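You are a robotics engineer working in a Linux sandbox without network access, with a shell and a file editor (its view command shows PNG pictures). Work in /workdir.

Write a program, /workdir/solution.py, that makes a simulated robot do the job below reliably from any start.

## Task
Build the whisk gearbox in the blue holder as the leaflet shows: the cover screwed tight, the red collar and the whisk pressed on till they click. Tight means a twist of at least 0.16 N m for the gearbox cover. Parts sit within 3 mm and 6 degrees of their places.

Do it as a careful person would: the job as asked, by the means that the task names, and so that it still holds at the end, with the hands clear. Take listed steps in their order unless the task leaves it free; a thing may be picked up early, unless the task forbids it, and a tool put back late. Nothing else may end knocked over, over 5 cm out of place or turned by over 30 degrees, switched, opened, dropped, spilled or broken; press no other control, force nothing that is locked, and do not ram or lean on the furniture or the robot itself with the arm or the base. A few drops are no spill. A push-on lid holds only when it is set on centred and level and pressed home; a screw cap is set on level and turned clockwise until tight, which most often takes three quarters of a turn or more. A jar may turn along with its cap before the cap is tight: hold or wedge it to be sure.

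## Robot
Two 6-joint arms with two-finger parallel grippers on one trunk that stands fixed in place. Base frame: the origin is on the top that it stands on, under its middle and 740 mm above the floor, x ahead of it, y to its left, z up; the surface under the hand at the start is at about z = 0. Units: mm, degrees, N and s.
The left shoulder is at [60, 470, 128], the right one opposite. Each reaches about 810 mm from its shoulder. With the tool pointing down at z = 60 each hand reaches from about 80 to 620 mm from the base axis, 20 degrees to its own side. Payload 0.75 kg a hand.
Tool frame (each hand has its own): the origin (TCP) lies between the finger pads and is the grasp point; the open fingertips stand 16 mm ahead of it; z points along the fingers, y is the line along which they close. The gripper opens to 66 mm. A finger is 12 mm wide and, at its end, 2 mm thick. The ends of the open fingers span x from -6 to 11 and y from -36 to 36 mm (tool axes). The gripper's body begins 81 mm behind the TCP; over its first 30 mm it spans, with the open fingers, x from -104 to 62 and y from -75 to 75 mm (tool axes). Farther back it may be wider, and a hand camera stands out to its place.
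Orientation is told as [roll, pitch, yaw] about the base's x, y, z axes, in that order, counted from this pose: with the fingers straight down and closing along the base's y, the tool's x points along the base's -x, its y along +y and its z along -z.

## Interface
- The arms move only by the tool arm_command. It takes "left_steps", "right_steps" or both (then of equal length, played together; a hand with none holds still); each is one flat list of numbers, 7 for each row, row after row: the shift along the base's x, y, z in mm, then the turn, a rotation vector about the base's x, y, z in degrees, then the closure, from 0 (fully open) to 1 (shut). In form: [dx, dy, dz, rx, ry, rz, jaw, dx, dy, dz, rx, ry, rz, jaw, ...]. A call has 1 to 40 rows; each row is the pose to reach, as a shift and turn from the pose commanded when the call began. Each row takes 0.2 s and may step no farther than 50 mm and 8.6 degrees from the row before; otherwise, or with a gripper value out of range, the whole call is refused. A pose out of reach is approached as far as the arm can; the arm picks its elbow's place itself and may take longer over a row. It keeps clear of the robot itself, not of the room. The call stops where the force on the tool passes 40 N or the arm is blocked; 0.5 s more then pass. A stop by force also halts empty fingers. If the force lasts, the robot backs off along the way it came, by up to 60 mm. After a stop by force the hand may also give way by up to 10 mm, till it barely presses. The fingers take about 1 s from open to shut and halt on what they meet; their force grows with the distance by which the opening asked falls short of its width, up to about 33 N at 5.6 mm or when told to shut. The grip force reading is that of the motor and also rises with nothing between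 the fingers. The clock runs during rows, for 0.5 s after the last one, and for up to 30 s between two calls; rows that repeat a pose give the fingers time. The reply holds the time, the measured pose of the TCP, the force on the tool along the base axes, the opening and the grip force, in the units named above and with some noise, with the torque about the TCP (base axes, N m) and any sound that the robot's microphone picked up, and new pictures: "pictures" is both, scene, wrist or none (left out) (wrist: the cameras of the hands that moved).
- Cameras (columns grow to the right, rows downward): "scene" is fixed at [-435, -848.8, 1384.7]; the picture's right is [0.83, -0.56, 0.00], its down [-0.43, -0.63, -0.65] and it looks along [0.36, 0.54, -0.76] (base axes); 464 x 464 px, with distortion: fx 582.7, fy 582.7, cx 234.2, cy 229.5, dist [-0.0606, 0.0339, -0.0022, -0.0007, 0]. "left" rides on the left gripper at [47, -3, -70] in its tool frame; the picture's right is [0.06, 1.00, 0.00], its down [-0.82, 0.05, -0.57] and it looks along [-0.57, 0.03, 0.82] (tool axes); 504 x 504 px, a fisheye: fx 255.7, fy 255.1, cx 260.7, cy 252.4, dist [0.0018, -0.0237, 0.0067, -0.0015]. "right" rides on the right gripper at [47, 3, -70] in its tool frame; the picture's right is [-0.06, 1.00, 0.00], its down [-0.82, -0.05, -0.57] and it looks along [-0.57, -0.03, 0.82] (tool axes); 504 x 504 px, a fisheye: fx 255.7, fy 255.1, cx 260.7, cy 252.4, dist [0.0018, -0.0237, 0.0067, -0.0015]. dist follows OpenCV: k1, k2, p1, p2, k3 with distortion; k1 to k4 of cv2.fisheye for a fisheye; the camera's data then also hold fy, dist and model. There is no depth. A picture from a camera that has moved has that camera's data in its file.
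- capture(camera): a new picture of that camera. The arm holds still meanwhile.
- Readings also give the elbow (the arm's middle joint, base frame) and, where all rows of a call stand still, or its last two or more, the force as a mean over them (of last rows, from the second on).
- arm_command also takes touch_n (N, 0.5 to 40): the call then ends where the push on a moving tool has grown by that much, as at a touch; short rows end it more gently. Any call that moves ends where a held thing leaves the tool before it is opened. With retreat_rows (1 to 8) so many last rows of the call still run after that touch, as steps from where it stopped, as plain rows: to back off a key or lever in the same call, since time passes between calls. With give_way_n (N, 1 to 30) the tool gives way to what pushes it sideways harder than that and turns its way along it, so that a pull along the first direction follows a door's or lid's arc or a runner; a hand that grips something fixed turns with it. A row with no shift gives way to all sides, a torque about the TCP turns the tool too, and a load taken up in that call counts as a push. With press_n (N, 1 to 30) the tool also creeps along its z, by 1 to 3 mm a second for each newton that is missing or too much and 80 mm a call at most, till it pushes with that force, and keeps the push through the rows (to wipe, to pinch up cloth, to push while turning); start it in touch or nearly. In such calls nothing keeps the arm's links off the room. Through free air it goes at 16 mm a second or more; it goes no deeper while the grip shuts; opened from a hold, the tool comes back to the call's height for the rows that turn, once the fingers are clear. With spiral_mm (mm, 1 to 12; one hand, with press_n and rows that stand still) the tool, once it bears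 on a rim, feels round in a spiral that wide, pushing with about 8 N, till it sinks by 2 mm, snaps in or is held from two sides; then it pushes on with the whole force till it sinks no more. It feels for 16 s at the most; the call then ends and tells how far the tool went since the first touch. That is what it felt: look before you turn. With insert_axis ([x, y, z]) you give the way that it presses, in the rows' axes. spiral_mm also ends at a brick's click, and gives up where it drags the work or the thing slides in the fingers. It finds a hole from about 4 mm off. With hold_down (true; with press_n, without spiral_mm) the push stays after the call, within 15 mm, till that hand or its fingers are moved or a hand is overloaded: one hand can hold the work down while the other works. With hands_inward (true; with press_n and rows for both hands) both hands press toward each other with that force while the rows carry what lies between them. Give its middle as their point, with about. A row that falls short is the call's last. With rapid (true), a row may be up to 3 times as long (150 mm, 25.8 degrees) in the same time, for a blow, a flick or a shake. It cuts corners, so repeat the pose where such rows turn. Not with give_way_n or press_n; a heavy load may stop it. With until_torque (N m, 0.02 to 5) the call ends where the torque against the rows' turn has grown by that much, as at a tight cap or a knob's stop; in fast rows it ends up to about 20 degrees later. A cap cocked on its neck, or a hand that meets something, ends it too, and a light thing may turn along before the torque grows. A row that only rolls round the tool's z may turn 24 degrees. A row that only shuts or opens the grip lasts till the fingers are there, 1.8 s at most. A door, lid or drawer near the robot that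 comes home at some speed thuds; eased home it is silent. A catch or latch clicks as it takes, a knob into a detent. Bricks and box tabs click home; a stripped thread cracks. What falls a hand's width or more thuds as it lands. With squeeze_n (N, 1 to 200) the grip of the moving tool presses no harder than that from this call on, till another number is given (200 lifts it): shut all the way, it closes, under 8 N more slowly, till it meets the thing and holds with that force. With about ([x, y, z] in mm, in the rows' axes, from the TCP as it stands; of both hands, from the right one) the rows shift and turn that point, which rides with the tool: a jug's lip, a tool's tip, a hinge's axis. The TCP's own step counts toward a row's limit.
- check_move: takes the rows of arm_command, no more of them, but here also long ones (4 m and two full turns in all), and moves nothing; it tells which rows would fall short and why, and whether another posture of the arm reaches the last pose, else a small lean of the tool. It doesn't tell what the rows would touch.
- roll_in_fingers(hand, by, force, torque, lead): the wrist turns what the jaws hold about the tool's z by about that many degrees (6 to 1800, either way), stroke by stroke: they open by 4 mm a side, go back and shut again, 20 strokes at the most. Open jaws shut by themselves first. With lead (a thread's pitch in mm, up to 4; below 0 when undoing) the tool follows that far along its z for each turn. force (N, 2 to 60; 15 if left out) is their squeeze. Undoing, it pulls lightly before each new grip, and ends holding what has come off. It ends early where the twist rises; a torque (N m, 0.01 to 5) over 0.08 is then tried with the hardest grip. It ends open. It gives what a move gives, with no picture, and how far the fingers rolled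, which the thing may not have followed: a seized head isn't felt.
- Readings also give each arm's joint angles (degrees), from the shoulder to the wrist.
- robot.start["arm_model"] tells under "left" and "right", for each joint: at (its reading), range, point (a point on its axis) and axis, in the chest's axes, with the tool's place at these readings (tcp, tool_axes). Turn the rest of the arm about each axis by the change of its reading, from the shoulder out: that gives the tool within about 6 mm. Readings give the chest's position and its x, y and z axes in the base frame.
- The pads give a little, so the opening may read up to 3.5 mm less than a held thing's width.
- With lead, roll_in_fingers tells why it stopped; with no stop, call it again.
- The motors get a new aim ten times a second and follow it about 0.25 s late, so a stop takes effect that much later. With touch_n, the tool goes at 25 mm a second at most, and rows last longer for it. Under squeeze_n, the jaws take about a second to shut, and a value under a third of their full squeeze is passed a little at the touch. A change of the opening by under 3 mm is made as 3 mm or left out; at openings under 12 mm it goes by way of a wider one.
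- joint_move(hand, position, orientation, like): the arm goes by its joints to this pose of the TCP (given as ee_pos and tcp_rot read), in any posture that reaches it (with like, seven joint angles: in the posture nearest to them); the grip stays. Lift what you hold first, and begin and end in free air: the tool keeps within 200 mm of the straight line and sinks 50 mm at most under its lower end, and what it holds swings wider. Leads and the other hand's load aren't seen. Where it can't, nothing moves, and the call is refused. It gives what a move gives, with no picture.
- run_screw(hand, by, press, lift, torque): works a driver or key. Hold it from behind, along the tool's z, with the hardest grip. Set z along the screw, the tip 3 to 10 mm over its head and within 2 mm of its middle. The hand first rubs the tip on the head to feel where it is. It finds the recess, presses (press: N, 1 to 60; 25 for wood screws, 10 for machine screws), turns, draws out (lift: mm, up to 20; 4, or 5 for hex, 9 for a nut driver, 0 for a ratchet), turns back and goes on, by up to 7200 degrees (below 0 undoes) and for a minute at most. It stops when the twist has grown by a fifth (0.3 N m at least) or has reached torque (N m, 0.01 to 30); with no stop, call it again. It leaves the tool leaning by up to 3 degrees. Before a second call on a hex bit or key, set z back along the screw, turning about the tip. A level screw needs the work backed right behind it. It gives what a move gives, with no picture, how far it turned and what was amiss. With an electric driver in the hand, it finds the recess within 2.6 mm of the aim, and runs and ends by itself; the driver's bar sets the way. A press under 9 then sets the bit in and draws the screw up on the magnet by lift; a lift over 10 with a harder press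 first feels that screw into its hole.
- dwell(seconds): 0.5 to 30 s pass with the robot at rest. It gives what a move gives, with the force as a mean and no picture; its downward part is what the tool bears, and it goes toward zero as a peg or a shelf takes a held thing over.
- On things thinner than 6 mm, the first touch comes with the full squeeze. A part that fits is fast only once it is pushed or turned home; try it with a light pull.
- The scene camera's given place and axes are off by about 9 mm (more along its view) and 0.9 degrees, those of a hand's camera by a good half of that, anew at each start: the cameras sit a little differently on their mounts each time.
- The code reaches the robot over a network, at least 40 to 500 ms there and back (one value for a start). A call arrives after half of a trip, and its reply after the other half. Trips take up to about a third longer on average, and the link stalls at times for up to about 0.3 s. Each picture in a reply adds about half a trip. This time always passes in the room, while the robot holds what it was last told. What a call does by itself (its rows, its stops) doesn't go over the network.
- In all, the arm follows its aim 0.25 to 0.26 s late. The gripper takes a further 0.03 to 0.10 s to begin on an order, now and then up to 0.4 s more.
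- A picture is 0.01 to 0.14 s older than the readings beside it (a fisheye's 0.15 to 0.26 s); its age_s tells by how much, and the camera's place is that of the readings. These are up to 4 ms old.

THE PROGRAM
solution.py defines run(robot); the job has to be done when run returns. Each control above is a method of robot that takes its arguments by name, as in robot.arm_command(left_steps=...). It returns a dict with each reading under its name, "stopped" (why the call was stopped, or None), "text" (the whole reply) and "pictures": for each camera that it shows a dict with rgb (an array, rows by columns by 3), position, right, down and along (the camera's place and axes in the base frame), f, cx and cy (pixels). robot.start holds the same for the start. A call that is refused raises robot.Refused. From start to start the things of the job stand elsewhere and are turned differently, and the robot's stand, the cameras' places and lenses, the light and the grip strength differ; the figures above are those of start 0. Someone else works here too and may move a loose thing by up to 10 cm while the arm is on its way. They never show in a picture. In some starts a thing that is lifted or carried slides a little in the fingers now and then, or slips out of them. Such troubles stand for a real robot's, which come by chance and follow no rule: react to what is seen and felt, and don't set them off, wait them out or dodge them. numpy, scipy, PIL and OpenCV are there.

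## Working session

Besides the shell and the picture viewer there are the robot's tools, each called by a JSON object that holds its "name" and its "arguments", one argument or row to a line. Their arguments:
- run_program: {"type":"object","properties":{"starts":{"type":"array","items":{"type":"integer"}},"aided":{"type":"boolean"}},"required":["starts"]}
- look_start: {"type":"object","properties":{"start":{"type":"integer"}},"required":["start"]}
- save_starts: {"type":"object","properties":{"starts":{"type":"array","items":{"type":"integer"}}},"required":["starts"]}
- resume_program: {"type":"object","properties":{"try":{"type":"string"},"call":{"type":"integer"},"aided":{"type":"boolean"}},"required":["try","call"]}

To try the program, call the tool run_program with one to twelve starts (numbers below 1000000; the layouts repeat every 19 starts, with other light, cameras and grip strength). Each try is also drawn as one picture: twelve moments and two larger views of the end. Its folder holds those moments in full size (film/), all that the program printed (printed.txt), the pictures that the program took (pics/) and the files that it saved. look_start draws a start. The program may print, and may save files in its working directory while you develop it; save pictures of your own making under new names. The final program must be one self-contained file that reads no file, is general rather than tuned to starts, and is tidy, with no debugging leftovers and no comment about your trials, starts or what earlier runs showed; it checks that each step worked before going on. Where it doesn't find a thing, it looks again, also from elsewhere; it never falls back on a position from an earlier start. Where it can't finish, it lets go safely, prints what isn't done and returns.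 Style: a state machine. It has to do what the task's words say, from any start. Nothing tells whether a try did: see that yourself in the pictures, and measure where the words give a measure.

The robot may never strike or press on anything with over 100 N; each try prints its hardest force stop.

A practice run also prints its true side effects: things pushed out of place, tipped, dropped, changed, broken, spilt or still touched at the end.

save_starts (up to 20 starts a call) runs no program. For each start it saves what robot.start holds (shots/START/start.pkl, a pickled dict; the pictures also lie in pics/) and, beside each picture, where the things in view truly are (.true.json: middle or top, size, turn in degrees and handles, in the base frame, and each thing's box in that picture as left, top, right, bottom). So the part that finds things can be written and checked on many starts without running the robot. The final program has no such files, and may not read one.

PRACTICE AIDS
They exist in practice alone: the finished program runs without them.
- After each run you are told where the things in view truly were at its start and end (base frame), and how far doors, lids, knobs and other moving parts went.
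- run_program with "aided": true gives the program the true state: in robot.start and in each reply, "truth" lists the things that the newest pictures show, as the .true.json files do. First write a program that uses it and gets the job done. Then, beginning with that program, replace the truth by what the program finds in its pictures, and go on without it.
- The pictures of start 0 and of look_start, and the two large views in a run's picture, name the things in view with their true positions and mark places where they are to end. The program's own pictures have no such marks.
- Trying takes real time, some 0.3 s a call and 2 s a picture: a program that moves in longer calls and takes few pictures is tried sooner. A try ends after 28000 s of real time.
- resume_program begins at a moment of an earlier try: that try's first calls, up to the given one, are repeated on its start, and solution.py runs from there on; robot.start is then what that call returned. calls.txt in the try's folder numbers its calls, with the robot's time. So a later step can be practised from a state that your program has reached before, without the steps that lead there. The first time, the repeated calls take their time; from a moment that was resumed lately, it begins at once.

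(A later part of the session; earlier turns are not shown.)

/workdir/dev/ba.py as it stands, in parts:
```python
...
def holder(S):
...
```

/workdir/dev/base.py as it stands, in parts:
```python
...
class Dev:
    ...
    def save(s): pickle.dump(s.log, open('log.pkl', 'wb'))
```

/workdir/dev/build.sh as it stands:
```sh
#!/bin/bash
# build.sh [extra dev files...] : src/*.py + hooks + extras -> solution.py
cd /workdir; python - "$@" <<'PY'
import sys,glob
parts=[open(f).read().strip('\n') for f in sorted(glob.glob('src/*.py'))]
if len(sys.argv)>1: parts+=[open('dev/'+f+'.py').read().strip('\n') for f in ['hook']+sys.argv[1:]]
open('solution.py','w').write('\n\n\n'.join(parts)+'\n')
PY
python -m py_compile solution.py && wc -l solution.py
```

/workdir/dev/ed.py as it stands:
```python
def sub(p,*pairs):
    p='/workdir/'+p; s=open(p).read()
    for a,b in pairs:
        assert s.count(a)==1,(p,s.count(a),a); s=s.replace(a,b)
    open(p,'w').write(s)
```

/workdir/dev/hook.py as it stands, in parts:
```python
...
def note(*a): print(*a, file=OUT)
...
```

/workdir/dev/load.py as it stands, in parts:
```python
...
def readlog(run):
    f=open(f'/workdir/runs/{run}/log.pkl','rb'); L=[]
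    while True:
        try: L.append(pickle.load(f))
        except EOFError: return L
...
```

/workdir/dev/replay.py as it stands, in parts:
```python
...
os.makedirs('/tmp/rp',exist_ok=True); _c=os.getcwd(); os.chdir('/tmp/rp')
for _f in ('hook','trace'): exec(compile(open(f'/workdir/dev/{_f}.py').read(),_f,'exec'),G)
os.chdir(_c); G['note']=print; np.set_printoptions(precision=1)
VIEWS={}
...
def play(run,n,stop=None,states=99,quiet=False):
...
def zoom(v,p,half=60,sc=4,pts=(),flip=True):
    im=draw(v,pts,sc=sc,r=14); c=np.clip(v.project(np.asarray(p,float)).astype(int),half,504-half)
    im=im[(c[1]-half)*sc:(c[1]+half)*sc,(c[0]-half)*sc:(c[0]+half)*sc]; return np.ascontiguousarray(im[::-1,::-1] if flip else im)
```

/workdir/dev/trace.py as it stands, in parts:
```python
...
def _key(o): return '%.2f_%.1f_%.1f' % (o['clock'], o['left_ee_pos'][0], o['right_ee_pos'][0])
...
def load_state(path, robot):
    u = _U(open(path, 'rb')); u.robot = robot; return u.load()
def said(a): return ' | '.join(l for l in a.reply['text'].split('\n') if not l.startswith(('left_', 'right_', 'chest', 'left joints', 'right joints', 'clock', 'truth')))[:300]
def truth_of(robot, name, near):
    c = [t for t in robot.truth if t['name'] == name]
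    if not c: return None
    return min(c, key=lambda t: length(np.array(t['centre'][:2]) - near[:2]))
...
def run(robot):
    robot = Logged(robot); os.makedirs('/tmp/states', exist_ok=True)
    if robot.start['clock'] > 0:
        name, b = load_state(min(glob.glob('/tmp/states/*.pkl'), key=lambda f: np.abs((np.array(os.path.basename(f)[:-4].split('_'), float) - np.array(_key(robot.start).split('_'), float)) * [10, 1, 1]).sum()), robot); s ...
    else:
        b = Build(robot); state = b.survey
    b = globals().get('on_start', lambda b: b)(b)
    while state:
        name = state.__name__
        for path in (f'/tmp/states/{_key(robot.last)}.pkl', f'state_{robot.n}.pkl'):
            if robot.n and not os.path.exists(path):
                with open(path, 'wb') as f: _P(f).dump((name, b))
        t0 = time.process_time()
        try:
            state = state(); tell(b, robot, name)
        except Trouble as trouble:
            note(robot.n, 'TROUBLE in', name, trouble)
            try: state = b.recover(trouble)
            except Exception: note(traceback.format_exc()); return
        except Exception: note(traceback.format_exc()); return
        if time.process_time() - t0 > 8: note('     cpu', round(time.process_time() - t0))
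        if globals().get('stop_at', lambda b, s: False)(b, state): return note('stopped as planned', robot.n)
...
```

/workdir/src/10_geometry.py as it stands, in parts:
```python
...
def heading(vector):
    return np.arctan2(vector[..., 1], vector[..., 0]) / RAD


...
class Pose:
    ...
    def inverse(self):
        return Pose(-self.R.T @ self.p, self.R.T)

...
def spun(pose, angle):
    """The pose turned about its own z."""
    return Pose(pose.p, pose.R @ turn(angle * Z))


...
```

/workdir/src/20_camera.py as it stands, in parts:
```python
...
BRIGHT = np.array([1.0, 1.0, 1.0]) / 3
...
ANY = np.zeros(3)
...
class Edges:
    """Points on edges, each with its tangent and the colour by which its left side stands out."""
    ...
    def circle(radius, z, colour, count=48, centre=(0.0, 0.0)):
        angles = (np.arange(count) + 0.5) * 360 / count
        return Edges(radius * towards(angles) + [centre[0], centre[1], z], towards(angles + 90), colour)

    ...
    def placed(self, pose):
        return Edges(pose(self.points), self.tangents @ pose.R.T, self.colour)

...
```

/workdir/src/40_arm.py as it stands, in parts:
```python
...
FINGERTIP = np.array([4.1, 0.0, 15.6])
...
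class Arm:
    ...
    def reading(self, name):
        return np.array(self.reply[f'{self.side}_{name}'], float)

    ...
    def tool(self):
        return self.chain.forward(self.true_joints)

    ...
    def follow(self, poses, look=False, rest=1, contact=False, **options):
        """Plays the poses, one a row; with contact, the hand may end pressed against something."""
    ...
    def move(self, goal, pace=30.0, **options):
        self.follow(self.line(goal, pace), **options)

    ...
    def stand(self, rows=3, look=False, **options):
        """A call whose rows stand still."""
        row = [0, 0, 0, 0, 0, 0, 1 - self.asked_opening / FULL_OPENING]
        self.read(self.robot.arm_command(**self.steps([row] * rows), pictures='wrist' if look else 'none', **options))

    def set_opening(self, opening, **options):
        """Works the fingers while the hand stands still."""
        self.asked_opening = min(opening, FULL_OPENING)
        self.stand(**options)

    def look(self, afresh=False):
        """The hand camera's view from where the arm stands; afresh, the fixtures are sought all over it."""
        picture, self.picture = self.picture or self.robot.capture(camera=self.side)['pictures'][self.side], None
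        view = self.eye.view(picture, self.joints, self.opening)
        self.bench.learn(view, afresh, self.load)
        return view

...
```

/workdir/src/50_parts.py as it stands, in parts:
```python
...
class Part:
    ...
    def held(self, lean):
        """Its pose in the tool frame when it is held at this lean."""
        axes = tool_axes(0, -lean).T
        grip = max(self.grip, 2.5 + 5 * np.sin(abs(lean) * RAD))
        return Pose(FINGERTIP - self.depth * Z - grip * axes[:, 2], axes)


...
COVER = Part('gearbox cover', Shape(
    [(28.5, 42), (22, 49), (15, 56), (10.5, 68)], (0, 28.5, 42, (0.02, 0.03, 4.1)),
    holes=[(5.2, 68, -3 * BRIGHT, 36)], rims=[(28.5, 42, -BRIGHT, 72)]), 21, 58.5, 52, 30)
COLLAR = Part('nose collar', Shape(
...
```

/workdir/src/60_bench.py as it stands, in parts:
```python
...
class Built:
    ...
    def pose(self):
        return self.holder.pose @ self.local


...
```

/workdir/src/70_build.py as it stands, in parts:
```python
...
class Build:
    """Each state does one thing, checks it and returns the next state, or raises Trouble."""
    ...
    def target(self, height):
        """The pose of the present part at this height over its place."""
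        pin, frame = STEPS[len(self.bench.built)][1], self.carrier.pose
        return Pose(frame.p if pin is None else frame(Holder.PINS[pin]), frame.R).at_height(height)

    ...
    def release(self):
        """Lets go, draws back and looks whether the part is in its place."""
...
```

```bash
cd /workdir; cut -c1-230 runs/022_start0/out.txt
```

```text
   4 t 310.0 aim        black planet l op 11.6 F[-4.1  8.2 -0.2] miss[0.3 0.5 0.3] held[ 2.9  0.1 18. ] tilt0.4 fit0.86 TRUE[261.0, 11.0, 67.0] z[63.0, 72.0] tilt0 yaw-89.0 
   6 t 313.8 land       black planet l op 11.6 F[ 5.1 -9.1  7.5] miss[ 0.7 -0.6 -9.9] held[ 2.9  0.1 18. ] tilt0.4  TRUE[262.0, 10.0, 57.0] z[52.0, 62.0] tilt0 yaw-89.0 
   9 t 318.8 release    black planet l op 21.8 F[ 0.6 -1.5 -4.3] local[12.3 -0.6 52. ] presence0.64 TRUE[262.0, 10.0, 57.0] z[53.0, 62.0] tilt0 yaw-89.0 
  11 t 327.0 approach   black planet l op 30.7 F[ 1.  -0.9  2.9] at[306.  239.2   4. ] lean12 presence0.84 TRUE[294.0, 246.0, 9.0] z[4.0, 13.0] tilt0 yaw-83.0 
  15 t 333.5 grasp      black planet l op 11.6 F[ 1.3 -0.4  6.6] at[306.  238.7   4.1] lean12 held[ 4.5  0.1 19.4] fit1.00 presence0.83 TRUE[294.0, 246.0, 9.0] z[4.0, 13.0] tilt0 yaw-90.0 
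  17 t 338.4 carry      black planet l op 11.6 F[ 1.  -2.   3.1] miss[ 1.1 -0.1 14.9] held[ 4.5  0.1 19.4] tilt0.1  TRUE[243.0, 21.0, 82.0] z[78.0, 87.0] tilt0 yaw-106.0 
  20 t 342.4 aim        black planet l op 11.6 F[ 0.8 -0.3  0.1] miss[ 0.3 -0.   2.5] held[ 4.3  0.1 19.5] tilt0.1 fit0.86 TRUE[242.0, 21.0, 70.0] z[65.0, 74.0] tilt0 yaw-104.0 
  22 t 346.5 land       black planet l op 11.6 F[0.5 0.3 8.8] miss[  0.4  -0.8 -10.1] held[ 4.3  0.1 19.5] tilt0.2  TRUE[243.0, 20.0, 57.0] z[52.0, 61.0] tilt0 yaw-105.0 
  25 t 351.4 release    black planet l op 21.8 F[ 0.6 -1.  -4.4] local[-7.   9.7 52. ] presence0.50 TRUE[243.0, 20.0, 57.0] z[53.0, 62.0] tilt0 yaw-105.0 
  27 t 359.8 approach   black planet l op 30.7 F[ 2.  -2.1  2.4] at[298.7 304.3   4. ] lean12 presence0.76 TRUE[287.0, 311.0, 9.0] z[4.0, 13.0] tilt0 yaw-83.0 
  31 t 366.2 grasp      black planet l op 11.9 F[ 1.8 -2.3  5.7] at[298.8 304.3   4.1] lean12 held[ 3.4 -0.1 19.2] fit1.00 presence0.68 TRUE[286.0, 310.0, 9.0] z[4.0, 13.0] tilt0 yaw-83.0 
  33 t 372.5 carry      black planet l op 11.9 F[ 0.3 -2.   2.8] miss[-0.5  0.4 13. ] held[ 3.4 -0.1 19.2] tilt0.7  TRUE[242.0, -1.0, 80.0] z[76.0, 85.0] tilt0 yaw-168.0 
  38 t 378.8 aim        black planet l op 11.9 F[  5.  -14.5   0.5] miss[ 0.1 -0.8  5.4] held[ 3.3  0.  19.3] tilt0.3 fit0.77 TRUE[242.0, -2.0, 72.0] z[68.0, 77.0] tilt1 yaw-173.0 
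  40 t 383.1 land       black planet l op 11.9 F[ 3.5 -9.3 -0.1] miss[ 0.5  0.  -9.6] held[ 3.3  0.  19.3] tilt0.2  TRUE[243.0, -1.0, 57.0] z[53.0, 62.0] tilt0 yaw-173.0 
  43 t 388.1 release    black planet l op 21.8 F[-4.9 14.  -2.6] local[ -7.4 -11.2  52. ] presence0.66 TRUE[243.0, -1.0, 57.0] z[53.0, 62.0] tilt0 yaw-173.0 
  47 t 399.5 approach   spindle gear r op 62.7 F[-1.1 -0.2  3.3] at[ 214.1 -170.     4. ] lean0 presence0.77 TRUE[210.0, -165.0, 24.0] z[4.0, 44.0] tilt0 yaw-64.0 
  51 t 406.8 grasp      spindle gear r op 43.9 F[-1.8 -4.4  0.3] at[ 213.9 -170.3    4. ] lean0 held[ 4.2 -0.1 21.1] fit0.75 presence0.79 TRUE[210.0, -165.0, 24.0] z[4.0, 44.0] tilt0 yaw-64.0 
  53 t 411.7 carry      spindle gear r op 43.9 F[0.8 0.8 3.9] miss[-2.   0.7 14.9] held[ 4.2 -0.1 21.1] tilt0.3  TRUE[248.0, 11.0, 97.0] z[77.0, 118.0] tilt0 yaw-80.0 
  55 t 414.7 aim        spindle gear r op 43.9 F[ 5.5 13.2 -0.7] miss[0.5 0.2 2.8] held[ 4.4 -0.  20.9] tilt0.2 fit0.74 TRUE[250.0, 11.0, 84.0] z[64.0, 104.0] tilt0 yaw-80.0 
  57 t 418.9 land       spindle gear r op 43.9 F[ 4.9 11.   1.7] miss[ 0.7  1.  -9.1] held[ 4.4 -0.  20.9] tilt0.5  TRUE[251.0, 11.0, 73.0] z[53.0, 93.0] tilt0 yaw-80.0 
  60 t 424.7 release    spindle gear r op 54.1 F[ 2.1  6.2 -3.3] local[ 0.9  1.  52.9] presence0.98 TRUE[251.0, 11.0, 73.0] z[53.0, 93.0] tilt0 yaw-80.0 
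  64 t 435.4 approach   brass bush   l op 33.0 F[-4.2  1.1  0.6] at[360.  310.    4.1] lean12 presence0.73 TRUE[348.0, 318.0, 9.0] z[4.0, 13.0] tilt0 yaw-83.0 
  67 t 440.8 grasp      brass bush   l op 13.9 F[ 2.5 -0.2  4.2] at[360.  310.1   4.1] lean12 held[ 3.5 -0.  19.6] fit0.72 presence0.58 TRUE[348.0, 318.0, 9.0] z[4.0, 13.0] tilt1 yaw-90.0 
  69 t 447.1 carry      brass bush   l op 13.9 F[  6.4 -12.4   3. ] miss[ 0.4 -0.2 19.7] held[ 3.5 -0.  19.6] tilt0.6  TRUE[251.0, 11.0, 118.0] z[114.0, 123.0] tilt1 yaw-106.0 
  70 t 449.2 aim        brass bush   l op 13.9 F[ 1.3 -2.6  3.2] miss[-0.  -0.1  4. ] held[ 3.4 -0.1 19.4] tilt0.7 fit0.65 TRUE[251.0, 11.0, 102.0] z[97.0, 107.0] tilt2 yaw-106.0 
  72 t 455.4 land       brass bush   l op 13.9 F[ 3.9 -7.5 13.4] miss[  0.5  -0.3 -28.3] held[ 3.4 -0.1 19.4] tilt0.0  TRUE[252.0, 11.0, 70.0] z[65.0, 74.0] tilt0 yaw-106.0 
  75 t 460.5 release    brass bush   l op 23.8 F[-7.  12.1 -2. ] local[ 1.8 -0.  65. ] presence0.01 TRUE[252.0, 11.0, 70.0] z[66.0, 75.0] tilt0 yaw-106.0 
  77 t 469.5 approach   spindle bear l op 40.9 F[ 0.6 -0.9  4.3] at[367.  245.1   3.9] lean0 presence0.70 TRUE[356.0, 253.0, 8.0] z[4.0, 12.0] tilt0 yaw-83.0 
  81 t 476.0 grasp      spindle bear l op 22.8 F[-4.2  2.7  0.6] at[367.1 245.1   3.9] lean0 held[ 3.6  0.  17.3] fit1.00 presence0.73 TRUE[356.0, 253.0, 8.0] z[4.0, 12.0] tilt0 yaw-83.0 
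  83 t 481.8 carry      spindle bear l op 22.8 F[ 0.  -1.3  2.8] miss[ 0.5  0.6 15.4] held[ 3.6  0.  17.3] tilt0.4  TRUE[252.0, 12.0, 113.0] z[109.0, 117.0] tilt0 yaw-144.0 
  84 t 483.6 aim        spindle bear l op 22.8 F[ 0.6 -1.9  3.8] miss[ 0.7 -0.1  5.4] held[ 3.5  0.  17.5] tilt0.3 fit0.79 TRUE[252.0, 11.0, 103.0] z[99.0, 107.0] tilt0 yaw-144.0 
  86 t 488.9 land       spindle bear l op 22.8 F[ 1.4 -3.   9.1] miss[  0.2  -0.4 -19.4] held[ 3.5  0.  17.5] tilt0.2  TRUE[252.0, 11.0, 78.0] z[74.0, 82.0] tilt0 yaw-144.0 
  89 t 493.9 release    spindle bear l op 32.7 F[ 1.1 -1.1 -4.4] local[ 2.5  0.5 74. ] presence0.52 TRUE[252.0, 11.0, 79.0] z[75.0, 83.0] tilt0 yaw-144.0 
  93 t 503.4 approach   gearbox cove r op 38.9 F[-0.3 -0.1  2.6] at[ 256.5 -261.4    4. ] lean0 presence0.64 TRUE[254.0, -255.0, 38.0] z[4.0, 72.0] tilt0 yaw-64.0 
96 TROUBLE in grasp the fingers shut to 29 mm
```

```bash
cd /workdir; tail -4 runs/022_start0/moves.txt; cat > /tmp/a.py <<'E'
import sys; sys.path.insert(0,'/workdir/dev')
from replay import *
b=play('022_start0',86,96,quiet=True)
ims=[]
b.arm.look()
for n,v in VIEWS.items():
    c=b.thing.pose.p
    pts=np.vstack([Edges.circle(r,z,ANY,24).placed(b.thing.pose).points for r,z in COVER.shape.drums]) if n>90 else []
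    im=zoom(v,v.tool([4,0,32]),half=110,sc=3,pts=pts)
    im=(255*(im/255.)**0.7).astype(np.uint8)
    cv2.putText(im,f'{n}',(5,15),0,0.5,(255,255,0),1); ims.append(im); print(n,v.tool(FINGERTIP))
from PIL import Image; Image.fromarray(np.vstack([np.hstack(ims[:2]),np.hstack(ims[-2:])])).save('v/a.png')
E
python /tmp/a.py; cp start0/pics/000_scene.png v/s.png
```

```text
91 l 14 goal [240. 300. 200.] err [ 0.  -0.5  1.   0.1 -0.3 -0.2] F [ 3.8 -4.5  2.8] op 38.6
93 r 6 goal [ 257.3 -257.6  106.1] err [-0.3  0.2  2.   0.3 -0.2  0. ] F [-0.3 -0.1  2.6] op 38.9
94 r 4 goal [ 259.4 -258.5   90.1] err [ 0.4 -0.3  1.3  0.3 -0.3 -0. ] F [ 0.2 -0.1  3.9] op 38.9
95 r 4 goal [ 259.5 -258.6   78. ] err [-0.8 -0.7  0.4 -0.1  0.   0. ] F [-0.7 -0.7  3.2] op 38.9
trouble the fingers shut to 29 mm
89 [260.    5.3 104.9]
93 [ 254.1 -261.2   92.8]
94 [ 257.2 -261.6   75.6]
96 [ 255.9 -262.2   62.7]
```

View /workdir/v/a.png

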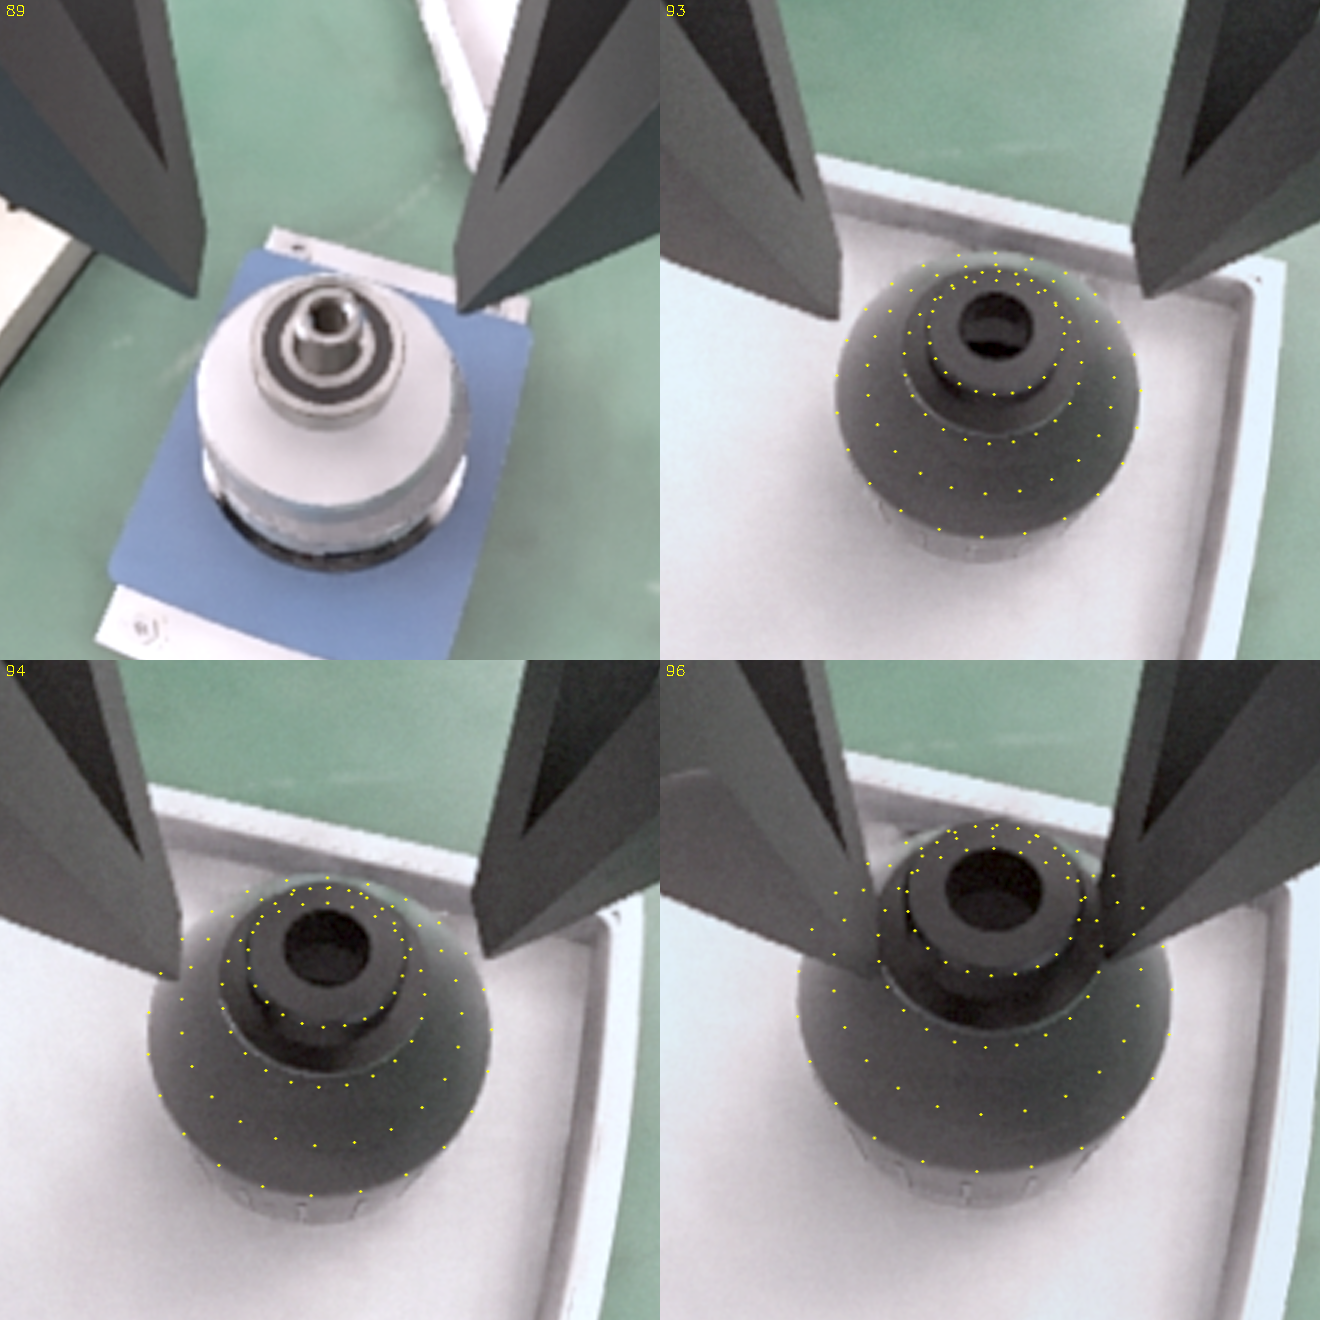

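```bash
cd /workdir; python - <<'E'
import sys; sys.path.insert(0,'dev')
from ed import sub
sub('src/50_parts.py',
("[(28.5, 42), (22, 49), (15, 56), (10.5, 68)]","[(28.5, 42), (23, 51), (15, 59), (10.5, 68)]"),
("rims=[(28.5, 42, -BRIGHT, 72)]), 21, 58.5, 52, 30)","rims=[(28.5, 42, -BRIGHT, 72)]), 57, 33, 52, 30)"))
E
cat > dev/y1.py <<'E'
def T(b, name): 
    t = truth_of(b.robot, name, b.bench.holder.pose.p)
    return t and (t['centre'], t['foot_top_z'], t['yaw'], t['tilt'])
def show(b, tag):
    a = b.arm; c = a.tool @ b.held
    note(b.robot.n, tag, 'foot', b.bench.holder.pose.inverse()(c.p), 'hd %.1f j5 %.1f' % (heading(c.R[:, 0]), a.joints[5]), 'op', a.opening, 'F', a.reading('force'), 'M', a.reading('wrist_torque').tolist(), T(b, 'gearbox cover'), T(b, 'gear base'), said(a))
def screw(self):
    arm = self.arm
    show(self, 'begin')
    for k in range(4):
        z = (arm.tool @ self.held).p[2]
        spins = self.spin - np.arange(5, 151, 5)
        poses = [spun(self.target(z - 4), s) @ self.held.inverse() for s in spins]
        try: arm.follow(poses, look=True, contact=True, until_torque=0.3)
        except Trouble as t: show(self, 'stop'); break
        show(self, 'turned')
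        arm.move(arm.tool); arm.set_opening(66); z = (arm.tool @ self.held).p[2]
        arm.follow([spun(self.target(z), s) @ self.held.inverse() for s in spins[::-1]], look=True); show(self, 'back')
        arm.set_opening(0, look=True); show(self, 'shut')
    arm.stand(look=True); show(self, 'rest')
    return self.release2
def release2(self):
    s = Build._release(self)
    return self.approach
Build._release = Build.release
Build.release = lambda self: self.screw if self.part is COVER else self._release()
Build.release.__name__ = 'release'
Build.screw = screw; Build.release2 = release2
E
dev/build.sh trace y1
```

```text
1670 solution.py
```

{"name": "resume_program", "arguments": {
  "try": "022_start0",
  "call": 89,
  "aided": true
}}

```text
start 0: the program ran to its end; ended at 233 s after 2 calls; force stops 1, the hardest at 47 N; side effects: gb tray large is still touched; picture: runs/023_start0/film.png
truly, at the start (base frame, mm): brass pinion middle [438.0, 190.0, 9.0], turned 21.0 degrees; yellow bell gear middle [124.0, -207.0, 17.0], turned -64.0 degrees; pin deck middle [168.0, -297.0, 17.0], turned -64.0 degrees; spindle gear middle [210.0, -165.0, 24.0], turned -64.0 degrees; brass bush middle [348.0, 318.0, 9.0], turned -83.0 degrees; spindle bearing middle [356.0, 253.0, 8.0], turned -83.0 degrees; white planet gear middle [225.0, 304.0, 9.0], turned -83.0 degrees; black planet gear middle [287.0, 311.0, 9.0], turned -83.0 degrees; white planet gear middle [233.0, 239.0, 9.0], turned -83.0 degrees; black planet gear middle [294.0, 246.0, 9.0], turned -83.0 degrees; white planet gear middle [240.0, 174.0, 9.0], turned -83.0 degrees; black planet gear middle [302.0, 182.0, 9.0], turned -83.0 degrees; gearbox cover middle [254.0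, -255.0, 38.0], turned -64.0 degrees; nose collar middle [363.0, 189.0, 9.0], turned -83.0 degrees; wire whisk middle [388.0, -29.0, 23.0], turned -51.0 degrees; blue gear tray middle [294.0, 246.0, 8.0], turned -83.0 degrees
truly, at the end (base frame, mm): brass pinion middle [249.0, 10.0, 36.0], turned -75.0 degrees; yellow bell gear middle [124.0, -207.0, 17.0], turned -64.0 degrees; pin deck middle [168.0, -297.0, 17.0], turned -64.0 degrees; spindle gear middle [210.0, -165.0, 24.0], turned -64.0 degrees; brass bush middle [348.0, 318.0, 9.0], turned -83.0 degrees; spindle bearing middle [356.0, 253.0, 8.0], turned -83.0 degrees; white planet gear middle [243.0, -1.0, 41.0], turned 170.0 degrees; black planet gear middle [287.0, 311.0, 9.0], turned -83.0 degrees; white planet gear middle [243.0, 22.0, 41.0], turned -103.0 degrees; black planet gear middle [294.0, 246.0, 9.0], turned -83.0 degrees; white planet gear middle [262.0, 10.0, 41.0], turned -9.0 degrees; black planet gear middle [302.0, 182.0, 9.0], turned -83.0 degrees; gearbox cover middle [254.0, -255.0, 38.0], turned -64.0 degrees; nose collar middle [363.0, 189.0, 9.0], turned -83.0 degrees; wire whisk middle [388.0, -29.0, 23.0], turned -51.0 degrees; white gear tray middle [187.0, -232.0, 8.0], turned -64.0 degrees
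trouble: stopped in row 3 (right hand): the force on the tool passed its limit at 47 N (the readings are from after the stop); the commanded pose is now the measured one
```

```bash
cd /workdir; cut -c1-330 runs/023_start0/out.txt; head -3 runs/022_start0/calls.txt
```

```text
2 TROUBLE in grasp stopped in row 3 (right hand): the force on the tool passed its limit at 47 N (the readings are from after the stop); the commanded pose is now the measured one
1 5.1 s check_move
2 6.7 s arm_command
3 9.3 s check_move
```

```bash
cd /workdir; sed -n '213p' runs/022_start0/calls.txt; python - <<'E'
import sys; sys.path.insert(0,'dev')
from ed import sub
sub('dev/trace.py',
("        name, b = load_state(min(glob.glob('/tmp/states/*.pkl'), key=lambda f: np.abs((np.array(os.path.basename(f)[:-4].split('_'), float) - np.array(_key(robot.start).split('_'), float)) * [10, 1, 1]).sum()), robot); state = getattr(b, name)",
"""        off = lambda f: np.abs((np.array(os.path.basename(f)[:-4].split('_'), float) - np.array(_key(robot.start).split('_'), float)) * [10, 1, 1]).sum()
        path = min(glob.glob('/tmp/states/*.pkl'), key=off); assert off(path) < 1.5, 'no state saved here'
        name, b = load_state(path, robot); state = getattr(b, name)"""))
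E
dev/build.sh trace y1
```

```text
213 493.9 s arm_command
1672 solution.py
```

{"name": "resume_program", "arguments": {
  "try": "022_start0",
  "call": 213,
  "aided": true
}}

```text
start 0: the program ran to its end; ended at 649 s after 58 calls; force stops 0; side effects: none; picture: runs/024_start0/film.png
truly, at the start (base frame, mm): brass pinion middle [438.0, 190.0, 9.0], turned 21.0 degrees; yellow bell gear middle [124.0, -207.0, 17.0], turned -64.0 degrees; pin deck middle [168.0, -297.0, 17.0], turned -64.0 degrees; spindle gear middle [210.0, -165.0, 24.0], turned -64.0 degrees; brass bush middle [348.0, 318.0, 9.0], turned -83.0 degrees; spindle bearing middle [356.0, 253.0, 8.0], turned -83.0 degrees; white planet gear middle [225.0, 304.0, 9.0], turned -83.0 degrees; black planet gear middle [287.0, 311.0, 9.0], turned -83.0 degrees; white planet gear middle [233.0, 239.0, 9.0], turned -83.0 degrees; black planet gear middle [294.0, 246.0, 9.0], turned -83.0 degrees; white planet gear middle [240.0, 174.0, 9.0], turned -83.0 degrees; black planet gear middle [302.0, 182.0, 9.0], turned -83.0 degrees; gearbox cover middle [254.0, -255.0, 38.0], turned -64.0 degrees; nose collar middle [363.0, 189.0, 9.0], turned -83.0 degrees; wire whisk middle [388.0, -29.0, 23.0], turned -51.0 degrees; blue gear tray middle [294.0, 246.0, 8.0], turned -83.0 degrees
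truly, at the end (base frame, mm): spindle gear middle [250.0, 10.0, 73.0], turned -83.0 degrees; gearbox cover middle [250.0, 10.0, 63.0], turned 93.0 degrees; nose collar middle [250.0, 10.0, 95.0], turned -128.0 degrees; wire whisk middle [388.0, -29.0, 23.0], turned -51.0 degrees; gear base middle [250.0, 10.0, 26.0], turned -91.0 degrees; whisk block middle [364.0, 13.0, 9.0], turned -98.0 degrees; white gear tray middle [187.0, -232.0, 8.0], turned -64.0 degrees; blue gear tray middle [294.0, 246.0, 8.0], turned -83.0 degrees; leaflet middle [603.0, 83.0, 133.0], turned -95.0 degrees
trouble: stopped in row 5 (left hand): the held thing left the tool; the commanded pose is now the measured one
```

```bash
cd /workdir; cut -c1-400 runs/024_start0/out.txt
```

```text
   4 t 503.0 approach   gearbox cove r op 66.0 F[0.3 0.9 4.6] at[ 256.2 -261.5    4. ] lean0 presence0.82 TRUE[254.0, -255.0, 38.0] z[4.0, 72.0] tilt0 yaw-64.0 
   8 t 510.0 grasp      gearbox cove r op 56.8 F[-0.1 -0.3  0.3] at[ 256.1 -261.4    3.9] lean0 held[ 4.2  0.  49.1] fit0.34 presence0.66 TRUE[254.0, -255.0, 38.0] z[4.0, 72.0] tilt0 yaw-64.0 
  10 t 516.2 carry      gearbox cove r op 56.8 F[0.8 0.9 3.3] miss[-0.2 -0.4 13.7] held[ 4.2  0.  49.1] tilt0.6  TRUE[250.0, 11.0, 101.0] z[67.0, 135.0] tilt1 yaw-50.0 
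  12 t 519.1 aim        gearbox cove r op 56.8 F[ 7.1 14.3  0.5] miss[ 0.6 -0.3  2.3] held[ 4.  -0.3 48.8] tilt0.2 fit0.38 TRUE[250.0, 10.0, 89.0] z[55.0, 123.0] tilt0 yaw-50.0 
  14 t 524.2 land       gearbox cove r op 56.8 F[ 1.7  3.1 15.3] miss[  1.1   0.2 -20.6] held[ 4.  -0.3 48.8] tilt0.2  TRUE[251.0, 11.0, 66.0] z[32.0, 100.0] tilt0 yaw-50.0 
  14 t 524.2 release    spindle bear r op 56.8 F[ 1.7  3.1 15.3] local[ 2.5  0.5 74. ]  TRUE[251.0, 11.0, 79.0] z[75.0, 83.0] tilt0 yaw-144.0 
14 begin foot [ 1.1  0.2 31.4] hd 14.0 j5 12.3 op 56.8 F [ 1.7  3.1 15.3] M [-0.36, 0.07, 0.02] ([251.0, 11.0, 66.0], [32.0, 100.0], -50.0, 0) ([250.0, 10.0, 26.0], [6.0, 46.0], -90.0, 0) 
15 turned foot [-0.6  0.2 30.4] hd -135.5 j5 162.0 op 56.8 F [ 4.4 12.4  2.1] M [-0.2, 0.12, 0.04] ([250.0, 10.0, 65.0], [31.0, 100.0], 160.0, 1) ([250.0, 10.0, 26.0], [6.0, 46.0], -91.0, 1) 
18 back foot [ 1.4  0.3 35. ] hd 9.3 j5 17.1 op 66.0 F [0.2 0.8 2.6] M [-0.28, 0.06, -0.01] ([250.0, 10.0, 65.0], [31.0, 99.0], 161.0, 0) ([250.0, 10.0, 26.0], [6.0, 46.0], -91.0, 0) 
19 shut foot [ 1.4  0.3 34.9] hd 9.3 j5 17.1 op 56.8 F [-2.8 -9.3 -0.1] M [0.24, 0.02, -0.01] ([250.0, 10.0, 65.0], [31.0, 99.0], 161.0, 0) ([250.0, 10.0, 26.0], [6.0, 46.0], -91.0, 0) 
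20 turned foot [-0.9 -0.7 34.1] hd -135.5 j5 162.0 op 56.8 F [ 3.8 10.6 -0.2] M [-0.15, 0.07, 0.05] ([249.0, 10.0, 65.0], [30.0, 99.0], 16.0, 1) ([250.0, 10.0, 26.0], [6.0, 46.0], -92.0, 1) 
23 back foot [-0.  -0.3 37.9] hd 9.1 j5 17.5 op 66.0 F [-2.9 -6.9 -0.4] M [-0.01, 0.09, -0.01] ([250.0, 10.0, 64.0], [30.0, 99.0], 17.0, 0) ([250.0, 10.0, 26.0], [6.0, 46.0], -91.0, 0) 
24 shut foot [ 2.1 -0.1 39.5] hd 9.4 j5 17.0 op 54.5 F [0.3 0.  8.8] M [-0.4, -0.2, 0.0] ([252.0, 10.0, 65.0], [30.0, 101.0], 17.0, 2) ([251.0, 10.0, 27.0], [6.0, 48.0], -91.0, 2) 
25 turned foot [ 0.7  0.  53.6] hd -136.0 j5 162.3 op 29.0 F [-1.7 -6.6  9.3] M [-0.1, 0.13, 0.09] ([250.0, 12.0, 64.0], [29.0, 99.0], -120.0, 2) ([250.0, 11.0, 26.0], [6.0, 47.0], -90.0, 2) 
28 back foot [-0.3 -1.  51.3] hd 9.0 j5 17.4 op 66.0 F [ -3.9 -10.1  -1.7] M [0.01, 0.12, -0.04] ([250.0, 10.0, 64.0], [30.0, 98.0], -120.0, 0) ([250.0, 10.0, 26.0], [6.0, 46.0], -90.0, 0) 
29 shut foot [ 1.1  1.5 54.2] hd 9.4 j5 17.0 op 26.7 F [-0.6 -4.3  3.4] M [0.19, 0.09, -0.01] ([250.0, 11.0, 64.0], [30.0, 98.0], -125.0, 0) ([250.0, 11.0, 26.0], [6.0, 46.0], -90.0, 0) 
30 turned foot [-0.2 -1.4 53.5] hd -135.4 j5 161.9 op 26.7 F [ 3.   2.7 -3.5] M [0.04, -0.05, 0.04] ([250.0, 10.0, 63.0], [29.0, 98.0], 90.0, 1) ([250.0, 10.0, 26.0], [6.0, 46.0], -92.0, 0) 
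33 back foot [-0.2 -0.7 58.2] hd 9.3 j5 17.1 op 65.7 F [-1.7 -4.9  0.7] M [-0.21, 0.0, 0.03] ([250.0, 10.0, 63.0], [29.0, 97.0], 91.0, 0) ([250.0, 10.0, 26.0], [6.0, 46.0], -91.0, 0) 
34 shut foot [-0.1 -0.4 58. ] hd 9.3 j5 17.1 op 20.1 F [-3.9 -8.6  0.8] M [0.0, -0.03, -0.01] ([250.0, 10.0, 63.0], [29.0, 97.0], 91.0, 0) ([250.0, 10.0, 26.0], [6.0, 46.0], -91.0, 0) 
35 rest foot [-0.1 -0.3 58. ] hd 9.3 j5 17.1 op 20.1 F [-3.3 -8.5  0.7] M [-0.01, -0.08, -0.01] ([250.0, 10.0, 63.0], [29.0, 97.0], 91.0, 0) ([250.0, 10.0, 26.0], [6.0, 46.0], -91.0, 0) 
  35 t 602.4 screw      spindle bear r op 20.1 F[-3.3 -8.5  0.7]  TRUE[249.0, 11.0, 79.0] z[75.0, 83.0] tilt0 yaw-149.0 
  38 t 608.5 release2   nose collar  r op 65.7 F[-0.7 -2.3 -4. ] presence0.74 TRUE[363.0, 189.0, 9.0] z[4.0, 15.0] tilt0 yaw-83.0 
  42 t 618.7 approach   nose collar  l op 46.9 F[ 0.4 -1.6  4.2] at[373.1 180.2   4.1] lean0 presence0.93 TRUE[363.0, 189.0, 9.0] z[4.0, 15.0] tilt0 yaw-83.0 
  45 t 624.1 grasp      nose collar  l op 29.0 F[-0.5 -0.4  6. ] at[373.4 180.5   4.1] lean0 held[ 3.1  0.1 18.1] fit0.88 presence0.93 TRUE[363.0, 189.0, 9.0] z[4.0, 15.0] tilt0 yaw-83.0 
  47 t 629.2 carry      nose collar  l op 29.0 F[-0.5 -2.4  3.3] miss[ 0.8 -1.  16.5] held[ 3.1  0.1 18.1] tilt0.1  TRUE[250.0, 9.0, 116.0] z[111.0, 122.0] tilt0 yaw-129.0 
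  52 t 636.0 aim        nose collar  l op 29.0 F[-4.5 11.1 -1.5] miss[0.3 0.6 1.6] held[ 3.1  0.  18.2] tilt0.2 fit0.81 TRUE[250.0, 11.0, 101.0] z[96.0, 107.0] tilt0 yaw-129.0 
  54 t 640.1 land       nose collar  l op 29.0 F[ 1.5 -3.2 15.6] miss[ 0.5 -1.2 -4.6] held[ 3.1  0.  18.2] tilt0.6  TRUE[250.0, 9.0, 95.0] z[90.0, 101.0] tilt0 yaw-129.0 
  55 t 643.3 press      nose collar  l op 28.4 F[-0.8  2.  29.9] miss[ 1.8 -4.1 -7.9] held[ 3.1  0.  18.2] tilt2.3  TRUE[251.0, 8.0, 96.0] z[90.0, 101.0] tilt1 yaw-124.0 
58 TROUBLE in release stopped in row 5 (left hand): the held thing left the tool; the commanded pose is now the measured one
```

```bash
cd /workdir; tail -6 runs/024_start0/moves.txt; cat > /tmp/a.py <<'E'
import sys; sys.path.insert(0,'/workdir/dev')
from replay import *
L=readlog('024_start0')
for n in (14,15,53,54,55,56,57,58):
    o=L[n][2]; print(n,[k for k in o if not k.startswith(('left','right','chest'))] if n==14 else '', [l[:200] for l in o['text'].split('\n') if not l.startswith(('left_', 'right_', 'chest', 'clock', 'truth'))], o['left_opening'])
print(L[55][2]['text'][:1500])
print([ (t['name'],{k:v for k,v in t.items() if k!='name'}) for t in L[55][2]['truth'] if t['name'] in ('nose collar','gearbox cover')])
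from PIL import Image
ims=[L[n][2]['pictures'][s]['rgb'][::-1,::-1][60:400,80:420] for n,s in ((10,'right'),(14,'right'),(38,'right'),(47,'left'),(54,'left'),(55,'left'))]
ims=[cv2.resize((255*(i/255.)**.7).astype(np.uint8),None,fx=1.6,fy=1.6,interpolation=cv2.INTER_CUBIC) for i in ims]
Image.fromarray(np.vstack([np.hstack(ims[:3]),np.hstack(ims[3:])])).save('v/a.png')
E
python /tmp/a.py
```

```text
50 l 2 goal [259.    1.8 119.7] err [ 0.4  0.1  1.9 -0.   0.2 -0.1] F [ 2.8 -4.7 -2.9] op 29.0
51 l 2 goal [259.    1.8 116.7] err [ 1.3  0.7 -0.4 -0.1 -0.1  0.1] F [ 0.8 -2.   0. ] op 29.0
52 l 1 goal [259.    1.8 115.6] err [ 0.4  0.6 -1.4  0.2  0.   0.2] F [-4.5 11.1 -1.5] op 29.0
53 l 6 goal [259.    1.8 102.7] err [ 0.4 -0.6  5.5 -0.4 -0.2  0.1] F [ 2.3 -2.8 14.8] op 29.0
54 l 4 goal [259.    1.8 101.2] err [ 0.4 -1.   6.9 -0.5 -0.2 -0. ] F [ 1.5 -3.2 15.6] op 29.0
56 l 1 goal [260.4  -1.7 104.8] err [ 0.9 -2.   0.5 -1.2 -0.5 -0. ] F [-1.4  6.3 22.9] op 28.4
14 ['stopped', 'text', 'clock', 'truth', 'pictures'] ["right joints allow a turn about the tool's z of: [160.0, -180.0]"] 65.7
15  ["right joints allow a turn about the tool's z of: [10.0, -330.0]"] 65.7
53  ["left joints allow a turn about the tool's z of: [180.0, -160.0]"] 29.0
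54  ["left joints allow a turn about the tool's z of: [180.0, -160.0]"] 29.0
55  ["left joints allow a turn about the tool's z of: [180.0, -160.0]"] 28.4
56  ["left joints allow a turn about the tool's z of: [180.0, -160.0]"] 28.4
57  ["left joints allow a turn about the tool's z of: [180.0, -160.0]"] 40.3
58  ["left joints allow a turn about the tool's z of: [180.0, -160.0]", 'stopped in row 5 (left hand): the held thing left the tool; the commanded pose is now the measured one'] 38.0
clock: 643.3
left_ee_pos: [264.0, 15.8, 105.3]
left_tcp_rot: [3.4, 1.1, -61.5]
left_force: [-0.8, 2.0, 29.9]
left_mean force: [-0.42, 1.13, 25.1]
left_wrist_torque: [0.07, 0.28, -0.01]
left_opening: 28.4
left_finger_force: 33.0
left_joint angles: [67.1, 31.3, 0.0, 68.0, -3.3, 82.1, 6.0]
left_elbow: [140.1, 278.9, 353.1]
right_ee_pos: [230.3, -291.0, 202.1]
right_tcp_rot: [3.6, 0.7, 16.1]
right_force: [1.4, 1.7, 0.0]
right_mean force: [1.34, 1.64, 0.1]
right_wrist_torque: [-0.02, 0.01, 0.04]
right_opening: 46.9
right_finger_force: 0.1
right_joint angles: [43.6, -21.7, 0.0, 117.0, 3.6, 83.8, 27.0]
right_elbow: [19.9, -508.0, 428.9]
left joints allow a turn about the tool's z of: [180.0, -160.0]
chest position: [0.0, 0.2, 128.0]
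chest axes: [[1.0, 0.0, 0.0002], [0.0, 1.0, 0.0], [-0.0002, 0.0, 1.0]]
[('gearbox cover', {'centre': [250.0, 9.0, 63.0], 'size': [57.0, 57.0, 68.0], 'yaw': 94.0, 'tilt': 1, 'foot_top_z': [28.0, 98.0]}), ('nose collar', {'centre': [251.0, 8.0, 96.0], 'size': [29.0, 29.0, 10.0], 'yaw': -124.0, 'tilt': 1, 'foot_top_z': [90.0, 101.0]})]
```

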